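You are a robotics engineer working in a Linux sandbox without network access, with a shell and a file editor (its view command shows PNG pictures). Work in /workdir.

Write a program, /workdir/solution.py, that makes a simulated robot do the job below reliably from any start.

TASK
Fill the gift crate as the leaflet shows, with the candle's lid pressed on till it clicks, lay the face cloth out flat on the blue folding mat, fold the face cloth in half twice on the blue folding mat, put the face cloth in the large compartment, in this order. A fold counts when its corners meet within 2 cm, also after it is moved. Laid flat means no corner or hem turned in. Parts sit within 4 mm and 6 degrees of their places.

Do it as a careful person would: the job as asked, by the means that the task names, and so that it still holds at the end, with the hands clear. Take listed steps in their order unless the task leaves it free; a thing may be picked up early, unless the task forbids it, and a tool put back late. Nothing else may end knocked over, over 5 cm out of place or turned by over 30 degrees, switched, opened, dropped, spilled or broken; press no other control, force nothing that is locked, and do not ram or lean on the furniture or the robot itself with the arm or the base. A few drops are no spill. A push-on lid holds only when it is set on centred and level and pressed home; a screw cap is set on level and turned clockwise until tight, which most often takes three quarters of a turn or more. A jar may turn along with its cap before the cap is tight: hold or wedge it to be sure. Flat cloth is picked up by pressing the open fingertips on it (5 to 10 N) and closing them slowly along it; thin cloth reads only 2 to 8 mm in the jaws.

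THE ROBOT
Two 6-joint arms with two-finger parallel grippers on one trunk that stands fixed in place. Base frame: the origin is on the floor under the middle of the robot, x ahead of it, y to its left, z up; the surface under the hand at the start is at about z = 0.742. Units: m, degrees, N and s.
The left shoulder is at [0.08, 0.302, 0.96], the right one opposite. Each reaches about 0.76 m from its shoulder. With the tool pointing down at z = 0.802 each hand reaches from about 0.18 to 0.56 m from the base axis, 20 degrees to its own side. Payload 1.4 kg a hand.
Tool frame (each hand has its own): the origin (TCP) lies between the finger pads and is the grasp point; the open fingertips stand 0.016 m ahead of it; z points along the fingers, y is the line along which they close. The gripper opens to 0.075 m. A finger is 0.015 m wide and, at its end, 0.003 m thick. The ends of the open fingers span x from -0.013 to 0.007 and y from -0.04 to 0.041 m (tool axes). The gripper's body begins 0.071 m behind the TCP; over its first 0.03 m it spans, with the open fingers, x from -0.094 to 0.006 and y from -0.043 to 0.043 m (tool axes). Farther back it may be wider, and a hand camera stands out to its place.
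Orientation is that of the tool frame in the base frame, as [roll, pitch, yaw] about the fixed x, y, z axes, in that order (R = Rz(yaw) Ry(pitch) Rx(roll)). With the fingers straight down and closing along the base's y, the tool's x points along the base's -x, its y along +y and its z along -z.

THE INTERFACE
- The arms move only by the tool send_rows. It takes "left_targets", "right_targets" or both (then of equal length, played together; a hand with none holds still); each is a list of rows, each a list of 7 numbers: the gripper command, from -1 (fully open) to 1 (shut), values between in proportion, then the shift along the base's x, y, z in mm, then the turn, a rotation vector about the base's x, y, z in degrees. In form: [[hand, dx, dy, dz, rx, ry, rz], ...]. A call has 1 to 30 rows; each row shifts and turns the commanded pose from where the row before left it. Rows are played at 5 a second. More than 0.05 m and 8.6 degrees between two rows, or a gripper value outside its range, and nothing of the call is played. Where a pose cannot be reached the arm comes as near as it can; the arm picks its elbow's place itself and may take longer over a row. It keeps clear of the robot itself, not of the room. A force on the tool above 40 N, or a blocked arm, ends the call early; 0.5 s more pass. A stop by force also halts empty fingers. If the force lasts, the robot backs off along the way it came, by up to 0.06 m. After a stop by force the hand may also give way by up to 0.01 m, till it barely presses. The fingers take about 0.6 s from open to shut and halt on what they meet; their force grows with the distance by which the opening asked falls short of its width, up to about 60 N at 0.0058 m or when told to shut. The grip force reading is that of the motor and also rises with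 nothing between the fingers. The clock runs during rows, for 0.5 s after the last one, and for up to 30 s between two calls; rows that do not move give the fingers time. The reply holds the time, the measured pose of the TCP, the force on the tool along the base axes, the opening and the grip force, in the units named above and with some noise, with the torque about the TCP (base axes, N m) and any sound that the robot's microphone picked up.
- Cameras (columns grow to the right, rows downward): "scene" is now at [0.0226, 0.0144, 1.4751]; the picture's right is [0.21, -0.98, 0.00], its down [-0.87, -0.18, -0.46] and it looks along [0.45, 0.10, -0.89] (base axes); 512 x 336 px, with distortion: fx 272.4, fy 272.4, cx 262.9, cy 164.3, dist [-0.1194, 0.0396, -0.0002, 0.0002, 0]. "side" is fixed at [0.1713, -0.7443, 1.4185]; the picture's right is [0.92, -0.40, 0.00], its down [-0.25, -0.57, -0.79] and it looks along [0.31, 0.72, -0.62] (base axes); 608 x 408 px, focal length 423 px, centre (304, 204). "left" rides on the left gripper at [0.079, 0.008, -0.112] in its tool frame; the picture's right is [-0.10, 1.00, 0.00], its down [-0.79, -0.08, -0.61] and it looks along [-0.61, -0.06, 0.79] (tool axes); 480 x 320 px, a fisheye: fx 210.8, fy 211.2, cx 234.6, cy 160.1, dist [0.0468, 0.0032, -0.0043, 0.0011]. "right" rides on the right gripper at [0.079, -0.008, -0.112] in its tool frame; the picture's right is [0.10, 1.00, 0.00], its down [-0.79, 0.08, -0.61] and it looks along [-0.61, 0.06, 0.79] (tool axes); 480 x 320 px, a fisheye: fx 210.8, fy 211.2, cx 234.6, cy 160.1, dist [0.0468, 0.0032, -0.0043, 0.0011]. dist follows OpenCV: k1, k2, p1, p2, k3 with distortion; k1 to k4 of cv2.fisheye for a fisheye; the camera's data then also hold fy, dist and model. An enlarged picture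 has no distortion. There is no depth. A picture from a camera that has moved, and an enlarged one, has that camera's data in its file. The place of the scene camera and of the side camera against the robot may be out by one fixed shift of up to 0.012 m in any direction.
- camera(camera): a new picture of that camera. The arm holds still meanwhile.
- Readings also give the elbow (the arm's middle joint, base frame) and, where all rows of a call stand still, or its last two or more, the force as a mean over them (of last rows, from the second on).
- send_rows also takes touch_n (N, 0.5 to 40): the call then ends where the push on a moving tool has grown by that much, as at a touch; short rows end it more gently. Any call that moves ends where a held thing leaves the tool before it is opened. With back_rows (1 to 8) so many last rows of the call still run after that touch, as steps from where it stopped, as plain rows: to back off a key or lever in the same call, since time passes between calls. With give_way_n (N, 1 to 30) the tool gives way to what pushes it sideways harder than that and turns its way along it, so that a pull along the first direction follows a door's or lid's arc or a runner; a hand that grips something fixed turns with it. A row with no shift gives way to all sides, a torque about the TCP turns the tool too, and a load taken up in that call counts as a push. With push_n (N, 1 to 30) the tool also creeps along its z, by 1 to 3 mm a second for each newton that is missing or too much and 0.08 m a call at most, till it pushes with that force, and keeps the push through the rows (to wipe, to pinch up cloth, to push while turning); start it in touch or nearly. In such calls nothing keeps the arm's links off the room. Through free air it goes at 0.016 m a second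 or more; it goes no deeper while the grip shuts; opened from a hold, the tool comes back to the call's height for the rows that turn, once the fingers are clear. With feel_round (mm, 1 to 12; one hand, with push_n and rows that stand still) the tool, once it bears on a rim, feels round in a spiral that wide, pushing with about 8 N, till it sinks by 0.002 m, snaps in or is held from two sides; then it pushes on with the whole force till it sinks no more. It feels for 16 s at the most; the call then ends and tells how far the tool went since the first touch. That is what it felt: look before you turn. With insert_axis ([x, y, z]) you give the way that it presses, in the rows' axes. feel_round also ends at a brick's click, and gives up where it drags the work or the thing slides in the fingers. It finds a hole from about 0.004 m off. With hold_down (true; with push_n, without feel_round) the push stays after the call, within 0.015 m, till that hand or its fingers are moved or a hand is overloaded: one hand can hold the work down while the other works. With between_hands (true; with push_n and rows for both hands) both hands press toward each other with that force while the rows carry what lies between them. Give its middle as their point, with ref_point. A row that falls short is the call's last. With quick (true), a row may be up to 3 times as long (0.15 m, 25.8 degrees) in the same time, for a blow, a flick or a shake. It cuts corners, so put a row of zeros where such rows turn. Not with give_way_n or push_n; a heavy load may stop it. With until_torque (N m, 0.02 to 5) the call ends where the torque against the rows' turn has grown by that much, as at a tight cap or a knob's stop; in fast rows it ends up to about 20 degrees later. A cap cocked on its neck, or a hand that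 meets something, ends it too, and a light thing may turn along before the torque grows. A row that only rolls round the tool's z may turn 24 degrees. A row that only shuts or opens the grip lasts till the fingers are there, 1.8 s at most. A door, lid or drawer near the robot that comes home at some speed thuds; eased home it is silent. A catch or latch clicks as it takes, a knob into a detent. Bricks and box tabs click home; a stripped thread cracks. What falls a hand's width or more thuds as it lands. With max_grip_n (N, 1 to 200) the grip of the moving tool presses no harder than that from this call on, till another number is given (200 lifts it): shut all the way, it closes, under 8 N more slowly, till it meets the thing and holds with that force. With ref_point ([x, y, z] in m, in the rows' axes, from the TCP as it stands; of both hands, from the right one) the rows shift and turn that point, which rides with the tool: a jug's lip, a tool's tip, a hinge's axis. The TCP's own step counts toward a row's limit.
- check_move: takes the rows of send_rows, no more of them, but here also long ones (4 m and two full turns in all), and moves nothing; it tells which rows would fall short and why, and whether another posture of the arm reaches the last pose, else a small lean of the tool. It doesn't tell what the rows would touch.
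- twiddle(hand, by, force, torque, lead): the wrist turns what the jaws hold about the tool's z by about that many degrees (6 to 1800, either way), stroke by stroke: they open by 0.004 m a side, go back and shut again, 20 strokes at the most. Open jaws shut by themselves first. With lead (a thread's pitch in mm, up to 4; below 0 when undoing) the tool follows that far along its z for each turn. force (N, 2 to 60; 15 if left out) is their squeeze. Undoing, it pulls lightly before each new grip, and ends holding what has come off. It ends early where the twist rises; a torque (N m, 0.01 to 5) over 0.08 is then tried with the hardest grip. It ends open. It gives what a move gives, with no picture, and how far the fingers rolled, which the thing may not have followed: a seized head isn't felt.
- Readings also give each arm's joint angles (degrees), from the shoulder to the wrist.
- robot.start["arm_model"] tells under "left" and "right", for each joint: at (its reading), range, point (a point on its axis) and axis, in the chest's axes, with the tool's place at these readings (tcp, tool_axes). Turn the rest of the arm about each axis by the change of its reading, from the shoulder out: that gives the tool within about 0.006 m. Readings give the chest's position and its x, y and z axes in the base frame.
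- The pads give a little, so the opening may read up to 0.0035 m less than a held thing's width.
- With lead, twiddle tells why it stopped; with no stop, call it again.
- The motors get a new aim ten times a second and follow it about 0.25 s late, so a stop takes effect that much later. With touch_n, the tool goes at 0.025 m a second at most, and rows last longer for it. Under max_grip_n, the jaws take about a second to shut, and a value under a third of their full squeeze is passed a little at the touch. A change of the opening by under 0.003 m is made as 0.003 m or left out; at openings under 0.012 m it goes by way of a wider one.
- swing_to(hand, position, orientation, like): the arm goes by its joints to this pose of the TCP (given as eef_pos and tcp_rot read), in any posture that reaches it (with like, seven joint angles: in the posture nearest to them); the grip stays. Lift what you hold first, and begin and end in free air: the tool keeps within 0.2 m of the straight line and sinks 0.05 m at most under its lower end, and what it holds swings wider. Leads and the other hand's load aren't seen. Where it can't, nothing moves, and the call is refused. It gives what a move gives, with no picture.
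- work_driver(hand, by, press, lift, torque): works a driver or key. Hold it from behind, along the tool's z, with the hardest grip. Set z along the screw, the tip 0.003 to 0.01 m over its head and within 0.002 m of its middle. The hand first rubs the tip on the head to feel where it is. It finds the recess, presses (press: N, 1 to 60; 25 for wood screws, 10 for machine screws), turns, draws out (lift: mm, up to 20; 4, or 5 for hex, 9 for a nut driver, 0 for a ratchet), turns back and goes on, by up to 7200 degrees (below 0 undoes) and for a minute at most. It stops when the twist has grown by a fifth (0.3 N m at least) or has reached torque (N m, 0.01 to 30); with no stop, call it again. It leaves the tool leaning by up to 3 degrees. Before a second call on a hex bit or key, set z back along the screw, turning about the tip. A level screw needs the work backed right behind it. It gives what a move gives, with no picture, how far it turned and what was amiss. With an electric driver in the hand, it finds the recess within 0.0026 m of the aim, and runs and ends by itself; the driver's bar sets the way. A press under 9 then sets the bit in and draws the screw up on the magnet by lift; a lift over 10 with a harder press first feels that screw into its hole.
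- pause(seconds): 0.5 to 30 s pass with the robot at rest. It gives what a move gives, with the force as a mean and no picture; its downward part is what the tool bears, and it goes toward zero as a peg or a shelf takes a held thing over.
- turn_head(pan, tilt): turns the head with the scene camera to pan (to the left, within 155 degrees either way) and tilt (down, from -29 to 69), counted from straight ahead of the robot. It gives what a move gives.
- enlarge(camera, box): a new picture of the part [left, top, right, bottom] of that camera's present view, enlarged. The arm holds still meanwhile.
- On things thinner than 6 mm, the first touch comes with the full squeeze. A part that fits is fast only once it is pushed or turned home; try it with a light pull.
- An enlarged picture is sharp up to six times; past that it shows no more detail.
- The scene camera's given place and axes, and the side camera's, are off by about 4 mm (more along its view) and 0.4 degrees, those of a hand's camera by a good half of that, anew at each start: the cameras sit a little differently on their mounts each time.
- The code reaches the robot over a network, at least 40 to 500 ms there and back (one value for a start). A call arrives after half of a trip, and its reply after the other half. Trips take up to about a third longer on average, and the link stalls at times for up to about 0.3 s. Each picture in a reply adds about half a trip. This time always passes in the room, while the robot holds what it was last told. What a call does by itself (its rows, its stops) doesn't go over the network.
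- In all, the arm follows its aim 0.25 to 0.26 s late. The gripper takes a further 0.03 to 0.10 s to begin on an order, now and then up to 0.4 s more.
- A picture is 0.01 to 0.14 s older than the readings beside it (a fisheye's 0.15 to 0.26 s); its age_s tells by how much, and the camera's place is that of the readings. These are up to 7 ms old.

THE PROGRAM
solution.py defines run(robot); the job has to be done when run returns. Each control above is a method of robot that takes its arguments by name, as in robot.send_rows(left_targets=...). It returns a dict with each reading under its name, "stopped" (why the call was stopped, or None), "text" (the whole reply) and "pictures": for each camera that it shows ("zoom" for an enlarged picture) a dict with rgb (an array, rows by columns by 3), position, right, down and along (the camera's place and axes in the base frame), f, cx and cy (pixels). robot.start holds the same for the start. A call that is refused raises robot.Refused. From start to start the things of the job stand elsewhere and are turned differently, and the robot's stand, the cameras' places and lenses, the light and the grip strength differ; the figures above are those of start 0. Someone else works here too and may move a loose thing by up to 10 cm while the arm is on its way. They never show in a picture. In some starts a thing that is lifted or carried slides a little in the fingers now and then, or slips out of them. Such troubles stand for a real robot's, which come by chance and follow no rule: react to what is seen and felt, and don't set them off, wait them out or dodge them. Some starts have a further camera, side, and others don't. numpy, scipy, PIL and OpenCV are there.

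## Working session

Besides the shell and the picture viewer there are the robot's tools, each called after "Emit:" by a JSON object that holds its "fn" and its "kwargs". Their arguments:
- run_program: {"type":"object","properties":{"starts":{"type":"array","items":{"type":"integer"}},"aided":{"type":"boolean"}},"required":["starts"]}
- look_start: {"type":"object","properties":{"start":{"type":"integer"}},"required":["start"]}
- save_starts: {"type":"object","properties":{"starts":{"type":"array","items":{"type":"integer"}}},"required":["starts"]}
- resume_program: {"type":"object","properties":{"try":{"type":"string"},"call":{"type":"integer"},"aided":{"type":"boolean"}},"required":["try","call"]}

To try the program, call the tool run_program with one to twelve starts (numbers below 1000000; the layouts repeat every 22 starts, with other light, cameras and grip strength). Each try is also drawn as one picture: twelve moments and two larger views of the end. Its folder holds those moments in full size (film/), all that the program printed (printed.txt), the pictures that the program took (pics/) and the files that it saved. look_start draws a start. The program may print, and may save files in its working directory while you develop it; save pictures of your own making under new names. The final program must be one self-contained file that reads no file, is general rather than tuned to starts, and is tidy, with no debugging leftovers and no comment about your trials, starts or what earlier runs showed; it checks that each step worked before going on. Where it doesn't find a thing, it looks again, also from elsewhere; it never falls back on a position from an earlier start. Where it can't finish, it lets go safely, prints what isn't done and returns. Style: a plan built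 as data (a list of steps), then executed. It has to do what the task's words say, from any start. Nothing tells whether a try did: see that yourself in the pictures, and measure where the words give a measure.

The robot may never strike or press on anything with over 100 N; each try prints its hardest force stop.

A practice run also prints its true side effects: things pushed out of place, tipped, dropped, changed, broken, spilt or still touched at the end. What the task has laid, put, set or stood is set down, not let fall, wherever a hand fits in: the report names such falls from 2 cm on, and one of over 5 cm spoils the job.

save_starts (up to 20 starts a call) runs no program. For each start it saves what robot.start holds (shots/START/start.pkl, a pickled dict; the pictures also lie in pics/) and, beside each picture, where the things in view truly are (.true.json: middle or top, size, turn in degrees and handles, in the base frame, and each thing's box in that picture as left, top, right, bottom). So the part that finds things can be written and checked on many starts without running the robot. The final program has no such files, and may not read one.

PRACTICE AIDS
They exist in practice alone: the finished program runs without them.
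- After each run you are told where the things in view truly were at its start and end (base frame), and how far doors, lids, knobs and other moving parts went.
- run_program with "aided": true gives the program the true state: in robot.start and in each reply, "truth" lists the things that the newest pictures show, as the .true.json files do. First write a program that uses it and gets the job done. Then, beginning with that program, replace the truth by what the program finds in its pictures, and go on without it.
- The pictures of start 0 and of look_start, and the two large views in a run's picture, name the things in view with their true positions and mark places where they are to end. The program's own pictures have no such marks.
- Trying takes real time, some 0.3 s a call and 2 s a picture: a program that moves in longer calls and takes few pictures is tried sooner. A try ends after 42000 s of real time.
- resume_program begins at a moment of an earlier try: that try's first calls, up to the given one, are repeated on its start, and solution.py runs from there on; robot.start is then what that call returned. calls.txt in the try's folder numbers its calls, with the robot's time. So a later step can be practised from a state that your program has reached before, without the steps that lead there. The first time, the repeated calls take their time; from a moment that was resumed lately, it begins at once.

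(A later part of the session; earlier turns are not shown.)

```bash
cd /workdir; cat dev/x.py dev/job.py dev/instr.py dev/rig.py dev/ed.py dev/base.py; cat dev/sum.sh dev/lg.sh
```

```text
from job import *
@trial
def run(rec):
    b=begin(rec,340,3)
    b.calibrate(); k=Packer(b)
    short=START in(22,26,38,41,29,35,43)
    for n in ORDER:
        if n in('divider','lip balm'): b.survey()
        if n=='divider' and START==22:
            a=b.arms['right']; rec.log('shift',a.errors[9:12],a.command.p,a.command.R[:,2])
            for y in(0,-.1,-.2,-.25,-.3,-.35,-.4):
                d=(np.array([.38,y,.95])-a.command.p)*1000
                rec.check_move(right_targets=[[-1,*d.tolist(),0,0,0],[-1,0,0,-180,0,0,0]]+[[-1,-10,0,0,0,0,0]]*18)
        if short and n in('lip balm','lotion','shower gel'): continue
        k.pack(n); save_state(rec,b)
from instr import *
S=load(); globals().update({k:v for k,v in S.__dict__.items() if not k.startswith('__')})
START=int(os.getcwd().split('start')[-1]) if 'start' in os.getcwd() else 0
class Quit(BaseException): pass
def save_state(rec,b,extra=None):
    r=b.rig.robot; b.rig.robot=None
    pickle.dump((b,extra,rec.truth,rec.n),open('state_%d.pkl'%rec.n,'wb')); b.rig.robot=r; rec.log('CHECKPOINT',rec.n)
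def begin(rec,seconds=1e9,troubles=99):
    ctx={}; w=instrument(S,rec,ctx); t0=rec.clock; n=[0]
    def pr(*a):
        rec.log('PRINT',*a); n[0]+=1
        if n[0]>troubles: raise Quit
    S.print=pr
    def guard(*a,**k):
        if rec.clock-t0>seconds: raise Quit
    w(S.Rig,'call',pre=guard)
    if rec.start['clock']>1:
        b,extra=restore(rec); del b.robot; b.rig.robot=rec
    else: b=S.Bench(rec)
    ctx['bench']=b; rec.wrap=w; return b
def trial(fn):
    def f(rec):
        try: fn(rec)
        except Quit: rec.log('QUIT')
    return guarded(f)
ORDER=('divider','insert','lip balm','lotion','shower gel','candle','bath salts','lid')
"""dev logging by monkeypatching"""
from rig import *
NAMES={'crate':'gift crate','divider':'crate divider','insert':'cork insert','shower gel':'shower gel bottle','lotion':'lotion bottle','lip balm':'lip balm stick','bath salts':'bath salts jar','candle':'travel candle','lid':'candle lid'}
def instrument(S,rec,ctx):
    log=rec.log; S.print=lambda *a:log('PRINT',*a); tf=open('tracks.pkl','wb')
    mm=lambda v:(np.asarray(v)*1000).round(1)
    def verr(part,pose):
        t=rec.truth.get(NAMES[part.name]); b=ctx.get('bench')
        if t is None or b is None: return ''
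        off=np.array(rec.truth['blue folding mat']['top']); p=b.mat.local(pose(part.middle))+off
        y='' if part.round else ' yaw %.1f'%S.wrap(pose.yaw-b.mat.yaw-t['yaw']-90*(part.name=='crate'),180)
        return 'err %s%s lean %.1f/%s'%(mm(p-t['centre']),y,pose.lean,t['tilt'])
    tr=S.track
    def track(view,part,guess,unc,others=()):
        s=tr(view,part,guess,unc,others)
        if not ctx.get('quiet'):
            log('   track',part.name,'q %.2f'%s.quality,'moved',mm(s.pose(part.middle)-guess(part.middle)),'%.1f°'%guess.angle_to(s.pose),verr(part,s.pose))
            pickle.dump(dict(n=getattr(view,'n',None),cam=getattr(view,'cam',None),gains=getattr(view,'g',1),view=(view.pose.p,view.pose.R),part=part.name,guess=(guess.p,guess.R),unc=unc,pose=(s.pose.p,s.pose.R),q=s.quality,others={o.name:(o.pose.p,o.pose.R) for o in others if o.pose is not None}),tf); tf.flush()
        return s
    S.track=track
    sp=S.spot
    def spot(view,part,others,fallen=False):
        ctx['quiet']=1; s=sp(view,part,others,fallen); ctx['quiet']=0
        if s and s.quality>.4: log('   spot',part.name,fallen,'q %.2f'%s.quality,verr(part,s.pose))
        return s
    S.spot=spot
    def wrapm(cls,name,pre=None,post=None):
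        f=getattr(cls,name)
        def g(self,*a,**k):
            if pre: pre(self,*a,**k)
            r=f(self,*a,**k)
            if post: post(r,self,*a,**k)
            return r
        setattr(cls,name,g)
    def tag(v,self,camera,*a,**k): v.n=rec.n; v.cam=camera; v.g=self.gains[camera]
    wrapm(S.Rig,'look',post=tag)
    def st(r,self,arm,pose,*a,**k):
        pose=pose[-1] if isinstance(pose,list) else pose
        log('   guide',arm.hand[0],'z %.4f off'%pose.p[2],mm(arm.pose.p-pose.p),np.degrees(S.rotvec(arm.pose.R@pose.R.T)).round(1),'F',arm.force.round(),'o',arm.opening)
    wrapm(S.Rig,'guide',post=st)
    wrapm(S.Rig,'grip',post=lambda r,self,w,*a,**k:log('   grip',{h:(round(float(x),4),self.arms[h].opening,self.reply.get(h+'_grasp_force')) for h,x in w.items()}))
    def lag(r,self,t,*a,**k):
        for h in t: a=self.arms[h]; log('   travel',h[0],t[h].p.round(3),'m %.1f'%a.margin(t[h]),'lag',np.degrees(a.chain.inverse(a.command)[0]-a.chain.inverse(a.reading)[0]).round(2),'o',a.opening)
    wrapm(S.Bench,'travel',post=lag)
    def att(T): return 'hd %.0f tilt %.0f'%(S.bearing(np.cross(T.R[:,1],S.UP)),np.degrees(np.arctan2(-T.R[2,0],-T.R[2,2])))
    wrapm(S.Packer,'pick',pre=lambda self,part,c:log(' PICK',part.name,c.arm.hand,att(part.pose@c.grip),'->',att(c.place@c.grip),'tip',mm(c.hold.tool(S.TIP)),'w',c.hold.width,'final',c.final))
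    for n in('seat','set_down','free_hands','let_go','press'): wrapm(S.Packer,n,pre=lambda *a,n=n,**k:log(' '+n.upper()))
    def rel(r,self,arm,place,lee,host=None):
        if host: o=self.goal(arm.load).inv()@arm.load.pose; log('   rel',mm(self.goal(arm.load).R@o.p),'lean %.1f'%o.lean,'' if arm.load.round else 'yaw %.1f'%S.wrap(o.yaw,180))
    wrapm(S.Packer,'sight',post=rel)
    wrapm(S.Rig,'come_to_rest',pre=lambda self,a:print(a.hand[0],*a.sense,*np.degrees(a.lag).round(3),*np.degrees(a.lags[a.sense,range(6)]).round(3),*mm(a.pose.p-a.aim.p),file=open('lags.txt','a')))
    wrapm(S.Bench,'find',pre=lambda self,p:log(' FIND',p.name))
    wrapm(S.Packer,'pack',pre=lambda self,n:log('PACK',n),post=lambda r,self,n:log('HOME',n,mm((self.goal(self.parts[n]).inv()@self.parts[n].pose).p),{k:v for k,v in rec.truth.get(NAMES[n],{}).items() if k not in('name','size','box')}))
    ps=S.plan_slide
    def plan_slide(part,*a):
        r=ps(part,*a)
        if r: log(' SLIDE',part.name,r[0].hand,mm(part.pose.local(r[1](S.TIP))),r[1].R[:,2].round(2),mm(r[2]),'to',r[3].p.round(3),round(r[3].yaw))
        return r
    S.plan_slide=plan_slide
    return wrapm
"""dev helpers: load src as one module, record calls, replay them"""
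import os
for k in('OMP_NUM_THREADS','OPENBLAS_NUM_THREADS'): os.environ[k]='1'
import glob,sys,types,pickle,time,traceback,numpy as np,cv2
np.set_printoptions(precision=4,suppress=True,linewidth=200)
def load(src='/workdir/src'):
    m=types.ModuleType('sol'); sys.modules['sol']=m
    for f in sorted(glob.glob(src+'/*.py')): exec(compile(open(f).read(),f,'exec'),m.__dict__)
    return m
def pack(r):
    r=dict(r); r['pictures']={k:{**p,'rgb':cv2.imencode('.png',p['rgb'],[cv2.IMWRITE_PNG_COMPRESSION,1])[1]} for k,p in r['pictures'].items()}; return r
def unpack(r):
    r=dict(r); r['pictures']={k:{**p,'rgb':cv2.imdecode(p['rgb'],1)} for k,p in r['pictures'].items()}; return r
class Rec:
    def __init__(s,robot):
        s.r=robot; s.start=robot.start; s.Refused=robot.Refused; s.n=0; s.clock=s.start.get('clock',0); s.truth={}
        s.f=open('calls.pkl','wb'); s.t=open('log.txt','w'); s.t0=time.time(); s._save('start',{},s.start)
    def _save(s,name,k,r):
        for t in r.get('truth',[]): s.truth[t['name']]=t
        pickle.dump((name,k,{**pack(r),'n':s.n}),s.f); s.f.flush()
    def log(s,*a): print(f'[{s.n} {s.clock:.0f}s]',*a,file=s.t,flush=True)
    def __getattr__(s,name):
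        if name.startswith('__'): raise AttributeError(name)
        def f(**k):
            r=getattr(s.r,name)(**k); s.n+=1; s.clock=r.get('clock',s.clock); s._save(name,k,r)
            extra=[l for l in r['text'].split('\n') if not l.startswith(('left_','right_','clock','chest','head','left joints','right joints','taken','stops so far','stopped in')) and 'times; it' not in l]
            if r['stopped'] or extra: s.log('  !',name,r['stopped'],extra)
            return r
        return f
def calls(d):
    f=open(d+'/calls.pkl','rb'); o=[]
    while True:
        try: o.append(pickle.load(f))
        except Exception: return o
def guarded(fn):
    def run(robot):
        rec=Rec(robot)
        try: fn(rec)
        except Exception: rec.log(traceback.format_exc()); print('EXC',traceback.format_exc()[-200:])
        rec.log('END wall %.0f cpu %.0f'%(time.time()-rec.t0,time.process_time()))
    return run

class Replay:
    """stands in for Rec, answering from a recording"""
    def __init__(s,d):
        s.C=calls(d); s.n=0; s.truth={}; s.start=s._get(); s.Refused=RuntimeError; s.clock=0
    def _get(s):
        r=unpack(s.C[s.n][2])
        for t in r.get('truth',[]): s.truth[t['name']]=t
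        return r
    def log(s,*a): pass
    def __getattr__(s,name):
        if name.startswith('__'): raise AttributeError(name)
        def f(**k):
            s.n+=1; assert s.C[s.n][0]==name,(s.n,name,s.C[s.n][0]); return s._get()
        return f
def checkpoint(rec,g,extra,name=None):
    r=g.robot; g.robot=None
    pickle.dump((g,extra,rec.truth,rec.n),open(name or 'state_%d.pkl'%rec.n,'wb')); g.robot=r; rec.log('CHECKPOINT',rec.n)
def restore(rec):
    """finds the checkpoint whose readings match robot.start"""
    best=None
    for f in glob.glob('/workdir/runs/*/state_*.pkl'):
        d=os.path.dirname(f); n=int(f.split('_')[-1][:-4])
        try: t=[float(l.split()[1]) for l in open(d+'/calls.txt') if l.split()[0]==str(n)][0]
        except Exception: continue
        if d.split('start')[-1]!=os.getcwd().split('start')[-1]: continue
        e=abs(t-rec.start['clock'])
        if best is None or e<best[0]: best=(e,f)
    g,extra,truth,n=pickle.load(open(best[1],'rb')); g.robot=rec; rec.n=n; rec.truth={**truth,**rec.truth}; rec.log('restored',best)
    return g,extra
def sub(f,*pairs):
    p='/workdir/'+f; s=open(p).read()
    for a,b in zip(pairs[::2],pairs[1::2]):
        if isinstance(a,tuple):
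            assert s.count(a[0])==1,(f,a[0],s.count(a[0])); i=s.index(a[0]); j=s.index(a[1],i+1) if a[1] else len(s); s=s[:i]+b+s[j:]
        else:
            assert s.count(a)==1,(f,a,s.count(a)); s=s.replace(a,b)
    open(p,'w').write(s)
import numpy as np, time, pickle, cv2
from scipy.spatial.transform import Rotation as Rot
def rv(v): return Rot.from_rotvec(v).as_matrix()
def logr(R): return Rot.from_matrix(R).as_rotvec()
def Rz(d): return rv([0,0,np.radians(d)])
def Ry(d): return rv([0,np.radians(d),0])
DOWN=np.diag([-1.,1,-1])
def ori(head=0,tilt=0,roll=0): return Rz(head)@Ry(-tilt)@DOWN@Rz(roll)
def proj(c,P):
    P=np.atleast_2d(P)-c['position']
    x=P@c['right']/(P@c['along']); y=P@c['down']/(P@c['along'])
    if c.get('model')=='radial':
        k=c['dist']; r=x*x+y*y; s=1+k[0]*r+k[1]*r*r; x=x*s;y=y*s
    if c.get('model')=='fisheye':
        k=c['dist']; r=np.hypot(x,y)+1e-12; t=np.arctan(r); s=t*(1+k[0]*t**2+k[1]*t**4+k[2]*t**6+k[3]*t**8)/r; x=x*s;y=y*s
    return np.c_[c['f']*x+c['cx'],c.get('fy',c['f'])*y+c['cy']]
class Bot:
    def __init__(s,robot):
        s.r=robot; s.last=robot.start; s.log=[('start',{},robot.start)]
        s.cmd={h:s.read(h) for h in('left','right')}; s.g={'left':-1,'right':-1}
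    def read(s,h): return np.array(s.last[h+'_eef_pos']),Rot.from_euler('xyz',s.last[h+'_tcp_rot'],degrees=True).as_matrix()
    def call(s,name,**k):
        t=time.time()
        r=getattr(s.r,name)(**k)
        r['wall']=(t,time.time())
        if 'clock' in r: s.last=r
        s.log.append((name,k,r)); return r
    def save(s): pickle.dump(s.log,open('log.pkl','wb'))
    def move(s,step=0.045,hold=0,opts={},**goals):
        n=1
        for h,(p,R) in goals.items():
            n=max(n,np.linalg.norm(p-s.cmd[h][0])/step,np.degrees(np.linalg.norm(logr(R@s.cmd[h][1].T)))/8.3)
        n=int(np.ceil(n)); k={}
        for h,(p,R) in goals.items():
            k[h+'_targets']=[[s.g[h],*((p-s.cmd[h][0])*1000/n),*(np.degrees(logr(R@s.cmd[h][1].T))/n)]]*n+[[s.g[h],0,0,0,0,0,0]]*hold
            k[h+'_targets']=[[float(x) for x in r] for r in k[h+'_targets']]
            s.cmd[h]=(np.array(p,float),R)
        r=s.call('send_rows',**k,**opts)
        for h in goals:
            p,R=s.read(h)
            print(r['clock'],h,'off',np.round((p-s.cmd[h][0])*1000,1),np.round(np.degrees(logr(R@s.cmd[h][1].T)),1),r[h+'_joint angles'],r[h+'_wrist_force'],r['stopped'])
        return r
    def pic(s,c): return s.call('camera',camera=c)['pictures'][c]
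    def zoom(s,c,view,P,hw,hh=None):
        u,v=proj(view,P)[0]; hh=hh or hw*.65
        H,W=view['rgb'].shape[:2]
        u=np.clip(u,hw,W-hw);v=np.clip(v,hh,H-hh)
        return s.call('enlarge',camera=c,box=[int(u-hw),int(v-hh),int(u+hw),int(v+hh)])['pictures']['zoom']
    def truth(s):
        o={}
        for _,_,r in s.log:
            for t in r.get('truth',[]): o[t['name']]=t
        return o
# sum.sh RUN [pattern]: one-screen digest of a batch
for d in /workdir/runs/$1_start*; do echo "== ${d##*start}: $(grep -E "${2:-PRINT|  ! |SLIDE|HOME|QUIT|Traceback|Error}" $d/log.txt | sed -E 's/HOME ([a-z ]+) \[.*/+\1/; s/(SLIDE [a-z]+).*/\1/; s/; the commanded pose is now the measured one//; s/send_rows//; s/ +/ /g' | cut -c1-130 | tr '\n' ' ')"; done
# lg.sh 014_23 from to [exclude]; of two fits of one part in one picture only the better is shown
awk -F'[][ ]' -v a=$2 -v b=$3 '$2>=a && $2<=b' /workdir/runs/${1/_/_start}/log.txt | grep -vE "${4:-NOTHING}" | sed -E 's/ +/ /g; s/\[ /[/g; s/ \]/]/g; s/([ [-])0\./\1./g; s/^\[([0-9]+) [0-9]+s\]/\1/; s/ lag \[[^]]*\]//; s/\.([] ])/\1/g; s/track //; s/moved //; s/guide //' | cut -c1-130
```

```bash
cd /workdir/dev; sh lg.sh 015_22 20 60 'spot' | head -70
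```

```text
23 shift [.0144 .0001 -.0052] [.2596 -.515 .9579] [.2385 -.0469 -.97]
24 ! check_move None ["right hand would fall short: row 12, 13, 14, 15, 16, 17, 18, 19, 20 (row 12: the arm would meet the robot's
25 ! check_move None ["right hand would fall short: row 12, 13, 14, 15, 16, 17, 18, 19, 20 (row 12: the arm would meet the robot's
26 ! check_move None ["right hand would fall short: row 12, 13, 14, 15, 16, 17, 18, 19, 20 (row 12: the arm would meet the robot's
27 ! check_move None ["right hand would fall short: row 12, 13, 14, 15, 16, 17, 18, 19, 20 (row 12: the arm would meet the robot's
28 ! check_move None ["right hand would fall short: row 12, 13, 14, 15, 16, 17, 18, 19, 20 (row 12: the arm would meet the robot's
29 ! check_move None ["right hand would fall short: row 12, 13, 14, 15, 16, 17, 18, 19, 20 (row 12: the arm would meet the robot's
30 ! check_move None ["right hand would fall short: row 12, 13, 14, 15, 16, 17, 18, 19, 20 (row 12: the arm would meet the robot's
30 PACK divider
30 PICK divider right hd -5 tilt -0 -> hd 91 tilt -0 tip [-39  34] w .006 final True
31 travel r [.429 -.413 .827] m 33.2 o .0283
32 divider q .89 [-2.2 -2.6 -2.1] .4° err [-2 -2.5 -2.5] yaw .7 lean .1/0
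33 r z .7911 off [.5 -.3 -.4] [-.2 - .2] F [-1 - 1] o .0283
34 grip {'right': (0.0, .0053, 36.7)}
34 SEAT
35 travel r [.439 -.264 .856] m 38.8 o .0053
36 divider q .62 [-.4 1.4 .1] .4° err [.3 -1.4 -3.1] yaw -.2 lean 5.3/6
36 divider q .62 [-.4 1.4 .1] .4° err [.3 -1.4 -3.1] yaw -.2 lean 5.3/6
36 crate q .92 [-1 -1.7 -1] .5° err [-.9 -1.5 -1.8] yaw .4 lean .3/0
37 crate q .92 [2.2 1.4 ] .4° err [1.3 -.1 -1.8] yaw -.0 lean .3/0
37 divider q .83 [.1 - -.9] .4° err [.3 -1.4 -3.9] yaw .0 lean 5.2/6
37 divider q .83 [.1 - -.9] .4° err [.3 -1.4 -4] yaw .0 lean 5.2/6
37 rel [2.4 6.1 67.1] lean 5.5 yaw -.4
38 r z .8425 off [ -.5 -1.5] [-.2 -.1 .1] F [-1 1 1] o .0053
39 divider q .67 [-.5 .3 -.1] .2° err [.3 -1.4 -3.5] yaw .5 lean 4.6/5
39 divider q .67 [-.5 .3 -.1] .2° err [.3 -1.4 -3.5] yaw .5 lean 4.6/5
39 crate q .94 [1 -.9 ] .3° err [.1 -2.4 -1.8] yaw .1 lean .4/0
40 crate q .92 [1.3 2.2 -] .1° err [1.4 -.2 -1.8] yaw -.0 lean .4/0
40 divider q .82 [.1 -.7 1.2] .4° err [.4 -2.1 -2.3] yaw .5 lean 4.9/5
40 divider q .82 [.1 -.7 1.2] .4° err [.4 -2.1 -2.3] yaw .5 lean 4.9/5
40 rel [-.7 2.5 52.7] lean 5.3 yaw .4
41 r z .8157 off [-.1 .3 .3] [.2 .3 .1] F [3  -2] o .0053
42 divider q .62 [-.5 .6 -] .6° err [-.2 -2.2 -2.1] yaw .5 lean 1.5/1
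42 divider q .62 [-.5 .6 -] .6° err [-.2 -2.2 -2.1] yaw .5 lean 1.5/1
42 crate q .93 [.2 -1.7 .3] .3° err [.3 -3.1 -1.5] yaw -.1 lean .5/0
43 crate q .94 [1.5 2.9 -] .0° err [1.8 -.2 -1.5] yaw -.2 lean .5/0
43 divider q .81 [.1 -.3 .5] .6° err [-.1 -2.5 -1.6] yaw .2 lean 1.0/1
43 divider q .81 [.1 -.3 .5] .6° err [-.1 -2.5 -1.6] yaw .2 lean 1.0/1
43 rel [-.6 .5 24.1] lean .5 yaw .3
44 r z .7903 off [-2.1 .6 .9] [.1 .6 .3] F [-  5] o .0053
45 divider q .64 [.2 .3 -.1] .6° err [.1 -1.3 -1.9] yaw .2 lean 1.5/1
45 divider q .64 [.2 .3 -.1] .6° err [.1 -1.3 -1.9] yaw .2 lean 1.5/1
45 crate q .94 [.1 1.4 -.4] .2° err [.4 -1.7 -1.9] yaw .1 lean .6/0
46 crate q .94 [1.4 1.5 -] .2° err [1.8 -.2 -1.9] yaw -.2 lean .6/0
46 divider q .69 [- -.1 -.5] .3° err [.1 -1.4 -2.4] yaw -.0 lean 1.2/1
46 divider q .61 [- -.2 -.7] .3° err [ -1.4 -2.6] yaw -.0 lean 1.3/1
46 rel [-.8 -.8 -.3] lean 1.0 yaw -.1
46 LET_GO
47 grip {'right': (0.0213, .0213, .1)}
48 r z .8207 off [1.8 .8 .7] [.3 -.4 -] F [1 - -1] o .0213
50 crate q .91 [.4 1.4 ] .2° err [.8 -.3 -1.9] yaw -.2 lean .6/0
51 divider q .84 [.3 -.8 -] 1.1° err [1.2 -.3 -2.1] yaw -.3 lean .9/0
51 divider q .77 [.3 1.1 .1] .3° err [.3 -.3 -2.3] yaw -.3 lean 1.4/0
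51 HOME divider [-.8 -.8 -] {'centre': [.446, -.232, .772], 'yaw': 90.0, 'tilt': 0, 'foot_top_z': [.746, .798]}
51 CHECKPOINT 51
51 PACK insert
51 PICK insert right hd -2 tilt 15 -> hd 0 tilt 15 tip [-8 -1.1 16] w .032 final True
52 travel r [.557 -.227 .8] m 23.7 o .0448
53 insert q .94 [.4 -.5 -1.6] .4° err [.8 - -2] yaw .0 lean .4/0
54 r z .7687 off [-1.1 .3 -1] [- .2 .1] F [-2 -1 1] o .0448
55 grip {'right': (0.0, .0304, 35.5)}
55 SEAT
56 travel r [.476 -.22 .839] m 36.1 o .0304
57 insert q .92 [1.1 .5 .5] .7° err [.2 .1 -1.3] yaw .4 lean 5.6/5
57 insert q .92 [1.1 .5 .5] .7° err [.2 .1 -1.3] yaw .4 lean 5.6/5
57 crate q .79 [ -.5 .5] .1° err [.8 -.8 -1.4] yaw -.1 lean .6/0
57 rel [.3 -3 65.5] lean 5.0 yaw -.5
58 r z .8257 off [-.6  -.9] [.1 .1 .3] F [-1 1 ] o .0304
59 insert q .90 [-  ] .0° err [.6 -.3 -1.3] yaw .2 lean 5.5/5
59 insert q .90 [-  ] .0° err [.6 -.3 -1.3] yaw .2 lean 5.5/5
```

```bash
cd /workdir/dev; sh lg.sh 015_29 163 260 'spot' | head -90
```

```text
163 bath salts q .89 [-1.4 1.3 1.2] .5° err [.7 .1 ] lean .3/0
163 bath salts q .87 [-2.3 1.1 .8] 1.0° err [.4 .3 .1] lean 1.4/0
163 HOME bath salts [-1.5 -1.6 1.2] {'centre': [.579, -.353, .789], 'yaw': 17.0, 'tilt': 0, 'foot_top_z': [.758, .82]}
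163 CHECKPOINT 163
163 PACK lid
163 PICK lid left hd 30 tilt 25 -> hd -50 tilt 25 tip [.8  4] w .039200000000000006 final False
164 travel l [.519 .204 .789] m 32.8 o .055
165 lid q .78 [-.9 -.1 1.2] .4° err [-1.3 -.2 1.7] lean .4/0
166 l z .7598 off [1.5 -.8 .7] [-.2 -.1 .1] F [-2 1 1] o .055
167 grip {'left': (0.0, .0382, 34.8)}
167 SET_DOWN
168 travel l [.366 -.008 .781] m 41.3 o .0382
169 lid q .89 [.8 -1.2 -.3] 1.5° err [-1.4 -1 2.6] lean 1.6/1
169 lid q .90 [.9 -1.3 -.4] 1.6° err [-1.3 -1.1 2.5] lean 1.7/1
170 l z .7605 off [- .8 3.4] [.2  ] F [-2 2 10] o .0382
170 LET_GO
171 grip {'left': (0.0542, .0541, .1)}
172 l z .7821 off [1 -.9 -.7] [-.1 -.1 -.1] F [1 - -1] o .0541
172 PICK lid right hd 40 tilt 25 -> hd 50 tilt 26 tip [.8  4] w .039200000000000006 final True
173 travel r [.365 -.009 .793] m 44.0 o .055
174 lid q .70 [-1.2 1.4 .2] .3° err [-3.2 .3 3.4] lean .5/0
175 r z .7634 off [-.7 -.3 .1] [-.1 .2 .2] F [- - 1] o .055
176 grip {'right': (0.0, .0382, 34.2)}
176 SEAT
177 travel r [.57 -.393 .842] m 28.1 o .0382
178 lid q .79 [.5 .4 -.1] .6° err [-1 -2.7 .4] lean 13.0/12
178 lid q .80 [.5 .5 -.1] .6° err [-1 -2.7 .3] lean 13.0/12
178 candle q .81 [-1.2 -2.2 2] .4° err [-.3 -2.2 .9] lean .8/1
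178 rel [-1.2 2.5 31.2] lean 12.1 
179 r z .8312 off [-.5 .7 -.5] [-.1 -.1 .2] F [-3 1 ] o .0382
180 lid q .84 [-.2 -.2 .1] .2° err [-1.3 -1.4 .8] lean 12.7/12
180 lid q .84 [-.3 -.3 .2] .2° err [-1.4 -1.5 .9] lean 12.7/12
180 candle q .67 [-.1 1.3 .3] .1° err [-.3 -.9 1.2] lean .9/1
180 rel [-4.4 -.5 19.4] lean 11.8 
181 r z .8152 off [4.5 -.8 2.5] [-.2 -1 -.5] F [-2 - 1] o .0382
182 lid q .77 [-.1 -.2 -.1] .3° err [-1.3 -2.7 1] lean 2.1/2
182 lid q .80 [-.3 -.3 ] .5° err [-1.5 -2.8 1.1] lean 2.2/2
182 candle q .35 [4.2 -1.4 ] .1° err [-2.2 -2.4 1.2] lean .9/4
182 rel [6.4 -.7 5.5] lean 1.2 
183 r z .8108 off [2.2 -.2 3.4] [-.1 -.6 .1] F [4 -2 9] o .0382
184 lid q .79 [.1 .2 ] .6° err [-.7 -1.6 .6] lean 1.3/1
184 lid q .79 [.2 .2 -] .7° err [-.7 -1.5 .5] lean 1.2/1
184 candle q .82 [4.2 .5 ] .0° err [-.1 -1.4 3.2] lean .9/1
184 rel [-.3 -.2 2] lean .5 
184 LET_GO
185 grip {'right': (0.0542, .0542, .1)}
186 r z .8338 off [.4 .8 -.4] [ -.3 .1] F [-  -2] o .0542
188 crate q .88 [2.4 -.5 -] .4° err [.6 -.4 -.9] yaw .4 lean .0/0
189 insert q .81 [.9 1.6 .2] 1.2° err [.8 .8 -.6] yaw .3 lean .5/0
189 insert q .81 [1.9 .5 .7] .5° err [.8 .8 -.7] yaw .2 lean .5/0
190 candle q .59 [-1.5 1.7 -.2] .3° err [-.4 1.4 -.6] lean .5/1
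190 candle q .58 [1 1.4 .3] 3.3° err [5.6 .5 4] lean 3.4/1
191 lid q .74 [2.5 -2.1 3.9] .8° err [2.1 -.5 -1.3] lean 1.1/1
191 lid q .81 [.3 2.9 .9] 1.6° err [-.4 1.3 1.4] lean 2.6/1
191 PRESS
192 travel r [.581 -.393 .854] m 14.1 o .0
193 lid q .72 [2.2 -1.6 -.8] .1° err [1.7 -.3 .6] lean 2.5/1
194 r z .8232 off [.3 .9 .7] [- -.2 ] F [-1  2] o .0
195 ! send_rows None ['heard: snap']
199 crate q .89 [.1 - -] .0° err [.7 -.4 -.9] yaw .4 lean .0/0
200 insert q .85 [2 2 .4] .8° err [-.1 .2 -.5] yaw .0 lean .7/0
200 insert q .85 [1.1 .3 .1] .7° err [-.1 .2 -.5] yaw -.1 lean .7/0
201 candle q .65 [2.3 -.8 -.2] .7° err [1.3 -.7 -.5] lean .4/0
201 candle q .47 [1.6 -1 ] .8° err [-.9 .7 -.5] lean .2/0
202 lid q .65 [-.1 .5 2] 3.2° err [1.3 -.3 -2.1] lean 2.8/0
202 lid q .72 [ 2.6 .6] .5° err [-2.2 2.3 2.3] lean 2.4/0
202 PICK lid right hd 51 tilt 35 -> hd 50 tilt 35 tip [2.7  4] w .039200000000000006 final True
203 travel r [.582 -.389 .845] m 19.6 o .055
203 QUIT
203 END wall 1160 cpu 23
```

```bash
cd /workdir/runs; grep -H "HOME candle\|HOME insert" 014_start*/log.txt 015_start*/log.txt | sed -E "s/\/log.txt//; s/'yaw.*'tilt/tilt/; s/ +/ /g" | cut -c1-170; cd ../dev; sh sum.sh 015 'PRESS|PACK'
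```

```text
014_start22:[73 91s] HOME insert [-0.4 -0.1 -0.4] {'centre': [0.482, -0.23, 0.759], tilt': 0, 'foot_top_z': [0.746, 0.772]}
014_start23:[86 112s] HOME insert [-1.5 0.2 -0.7] {'centre': [0.581, -0.379, 0.759], tilt': 0, 'foot_top_z': [0.746, 0.772]}
014_start25:[124 147s] HOME insert [-0.3 -1.4 0.3] {'centre': [0.531, -0.181, 0.759], tilt': 0, 'foot_top_z': [0.746, 0.772]}
014_start25:[237 314s] HOME candle [0.6 0.9 0.8] {'centre': [0.534, -0.25, 0.782], tilt': 6, 'foot_top_z': [0.758, 0.807]}
014_start27:[106 160s] HOME insert [ 0.4 1.5 -1.9] {'centre': [0.473, -0.38, 0.759], tilt': 0, 'foot_top_z': [0.746, 0.772]}
014_start32:[128 171s] HOME insert [-1.2 -0.7 -0.9] {'centre': [0.581, -0.329, 0.759], tilt': 0, 'foot_top_z': [0.746, 0.772]}
015_start22:[68 82s] HOME insert [0.4 0.9 0.3] {'centre': [0.483, -0.232, 0.759], tilt': 0, 'foot_top_z': [0.746, 0.772]}
015_start22:[116 146s] HOME candle [ 0.2 -0.2 0.7] {'centre': [0.487, -0.301, 0.78], tilt': 1, 'foot_top_z': [0.758, 0.803]}
015_start23:[100 128s] HOME insert [-0.3 0.1 -0.4] {'centre': [0.582, -0.38, 0.759], tilt': 0, 'foot_top_z': [0.746, 0.772]}
015_start23:[217 309s] HOME candle [-0.4 -0.5 2.7] {'centre': [0.577, -0.447, 0.782], tilt': 1, 'foot_top_z': [0.76, 0.805]}
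015_start24:[89 120s] HOME insert [-0.6 -0.2 -0.4] {'centre': [0.581, -0.231, 0.759], tilt': 0, 'foot_top_z': [0.746, 0.772]}
015_start25:[70 96s] HOME insert [-0.5 -0.1 0.3] {'centre': [0.532, -0.181, 0.759], tilt': 0, 'foot_top_z': [0.746, 0.772]}
015_start25:[199 296s] HOME candle [-0.8 1.3 2.7] {'centre': [0.543, -0.245, 0.783], tilt': 1, 'foot_top_z': [0.761, 0.805]}
015_start26:[116 153s] HOME insert [-1.3 -1.9 -0. ] {'centre': [0.532, -0.187, 0.759], tilt': 0, 'foot_top_z': [0.746, 0.772]}
015_start26:[146 199s] HOME candle [0.2 0.8 0.7] {'centre': [0.532, -0.258, 0.781], tilt': 1, 'foot_top_z': [0.759, 0.803]}
015_start27:[86 133s] HOME insert [-1. -0.5 -0.3] {'centre': [0.482, -0.378, 0.759], tilt': 0, 'foot_top_z': [0.746, 0.772]}
015_start27:[183 292s] HOME candle [0.3 0.8 1.1] {'centre': [0.48, -0.447, 0.782], tilt': 1, 'foot_top_z': [0.76, 0.804]}
015_start29:[94 154s] HOME insert [-1.4 0.4 -0.5] {'centre': [0.582, -0.329, 0.759], tilt': 0, 'foot_top_z': [0.746, 0.772]}
015_start29:[136 224s] HOME candle [-0.1 0.8 1.9] {'centre': [0.585, -0.399, 0.782], tilt': 1, 'foot_top_z': [0.76, 0.805]}
015_start32:[76 106s] HOME insert [ 0.7 -0.6 -0.2] {'centre': [0.582, -0.33, 0.759], tilt': 0, 'foot_top_z': [0.746, 0.772]}
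015_start38:[85 162s] HOME insert [-1.5 1.5 -0. ] {'centre': [0.584, -0.379, 0.759], tilt': 0, 'foot_top_z': [0.746, 0.772]}
015_start38:[118 226s] HOME candle [0.3 0.9 1.3] {'centre': [0.584, -0.448, 0.782], tilt': 2, 'foot_top_z': [0.759, 0.805]}
015_start41:[81 118s] HOME insert [-1.1 -0.6 -1. ] {'centre': [0.581, -0.329, 0.759], tilt': 0, 'foot_top_z': [0.746, 0.772]}
015_start41:[123 183s] HOME candle [-0.9 -1.6 2.1] {'centre': [0.584, -0.399, 0.78], tilt': 0, 'foot_top_z': [0.758, 0.802]}
015_start43:[80 145s] HOME insert [-1.7 0.9 -0.3] {'centre': [0.583, -0.328, 0.759], tilt': 0, 'foot_top_z': [0.746, 0.772]}
== 22: [30 26s] PACK divider [51 59s] PACK insert [71 82s] PACK candle [116 146s] PACK bath salts [164 217s] PACK lid [245 314s] PRESS 
== 23: [23 24s] PACK divider [74 79s] PACK insert [103 128s] PACK lip balm [132 175s] PACK lotion [159 219s] PACK shower gel [186 264s] PACK candle [217 309s] PACK bath salts 
== 24: [27 24s] PACK divider [48 53s] PACK insert [92 120s] PACK lip balm [131 175s] PACK lotion [158 218s] PACK shower gel [185 260s] PACK candle 
== 25: [23 25s] PACK divider [44 56s] PACK insert [73 96s] PACK lip balm [100 141s] PACK lotion [127 185s] PACK shower gel [154 230s] PACK candle [199 296s] PACK bath salts 
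== 26: [23 27s] PACK divider [89 102s] PACK insert [119 153s] PACK candle [146 199s] PACK bath salts [173 243s] PACK lid 
== 27: [23 28s] PACK divider [44 62s] PACK insert [89 133s] PACK lip balm [109 168s] PACK lotion [138 216s] PACK shower gel [165 262s] PACK candle [183 292s] PACK bath salts 
== 29: [23 28s] PACK divider [44 64s] PACK insert [97 154s] PACK candle [126 208s] PRESS [136 224s] PACK bath salts [163 272s] PACK lid [191 321s] PRESS 
== 32: [23 23s] PACK divider [44 52s] PACK insert [79 106s] PACK lip balm [106 148s] PACK lotion [154 212s] PACK shower gel [222 309s] PACK candle 
== 35: [23 27s] PACK divider 
== 38: [23 34s] PACK divider [44 76s] PACK insert [88 162s] PACK candle [118 226s] PACK bath salts [145 281s] PACK lid 
== 41: [23 26s] PACK divider [44 57s] PACK insert [84 118s] PACK candle [113 167s] PRESS [123 183s] PACK bath salts [150 226s] PACK lid 
== 43: [23 33s] PACK divider [44 72s] PACK insert [83 145s] PACK candle [117 213s] PRESS 
```

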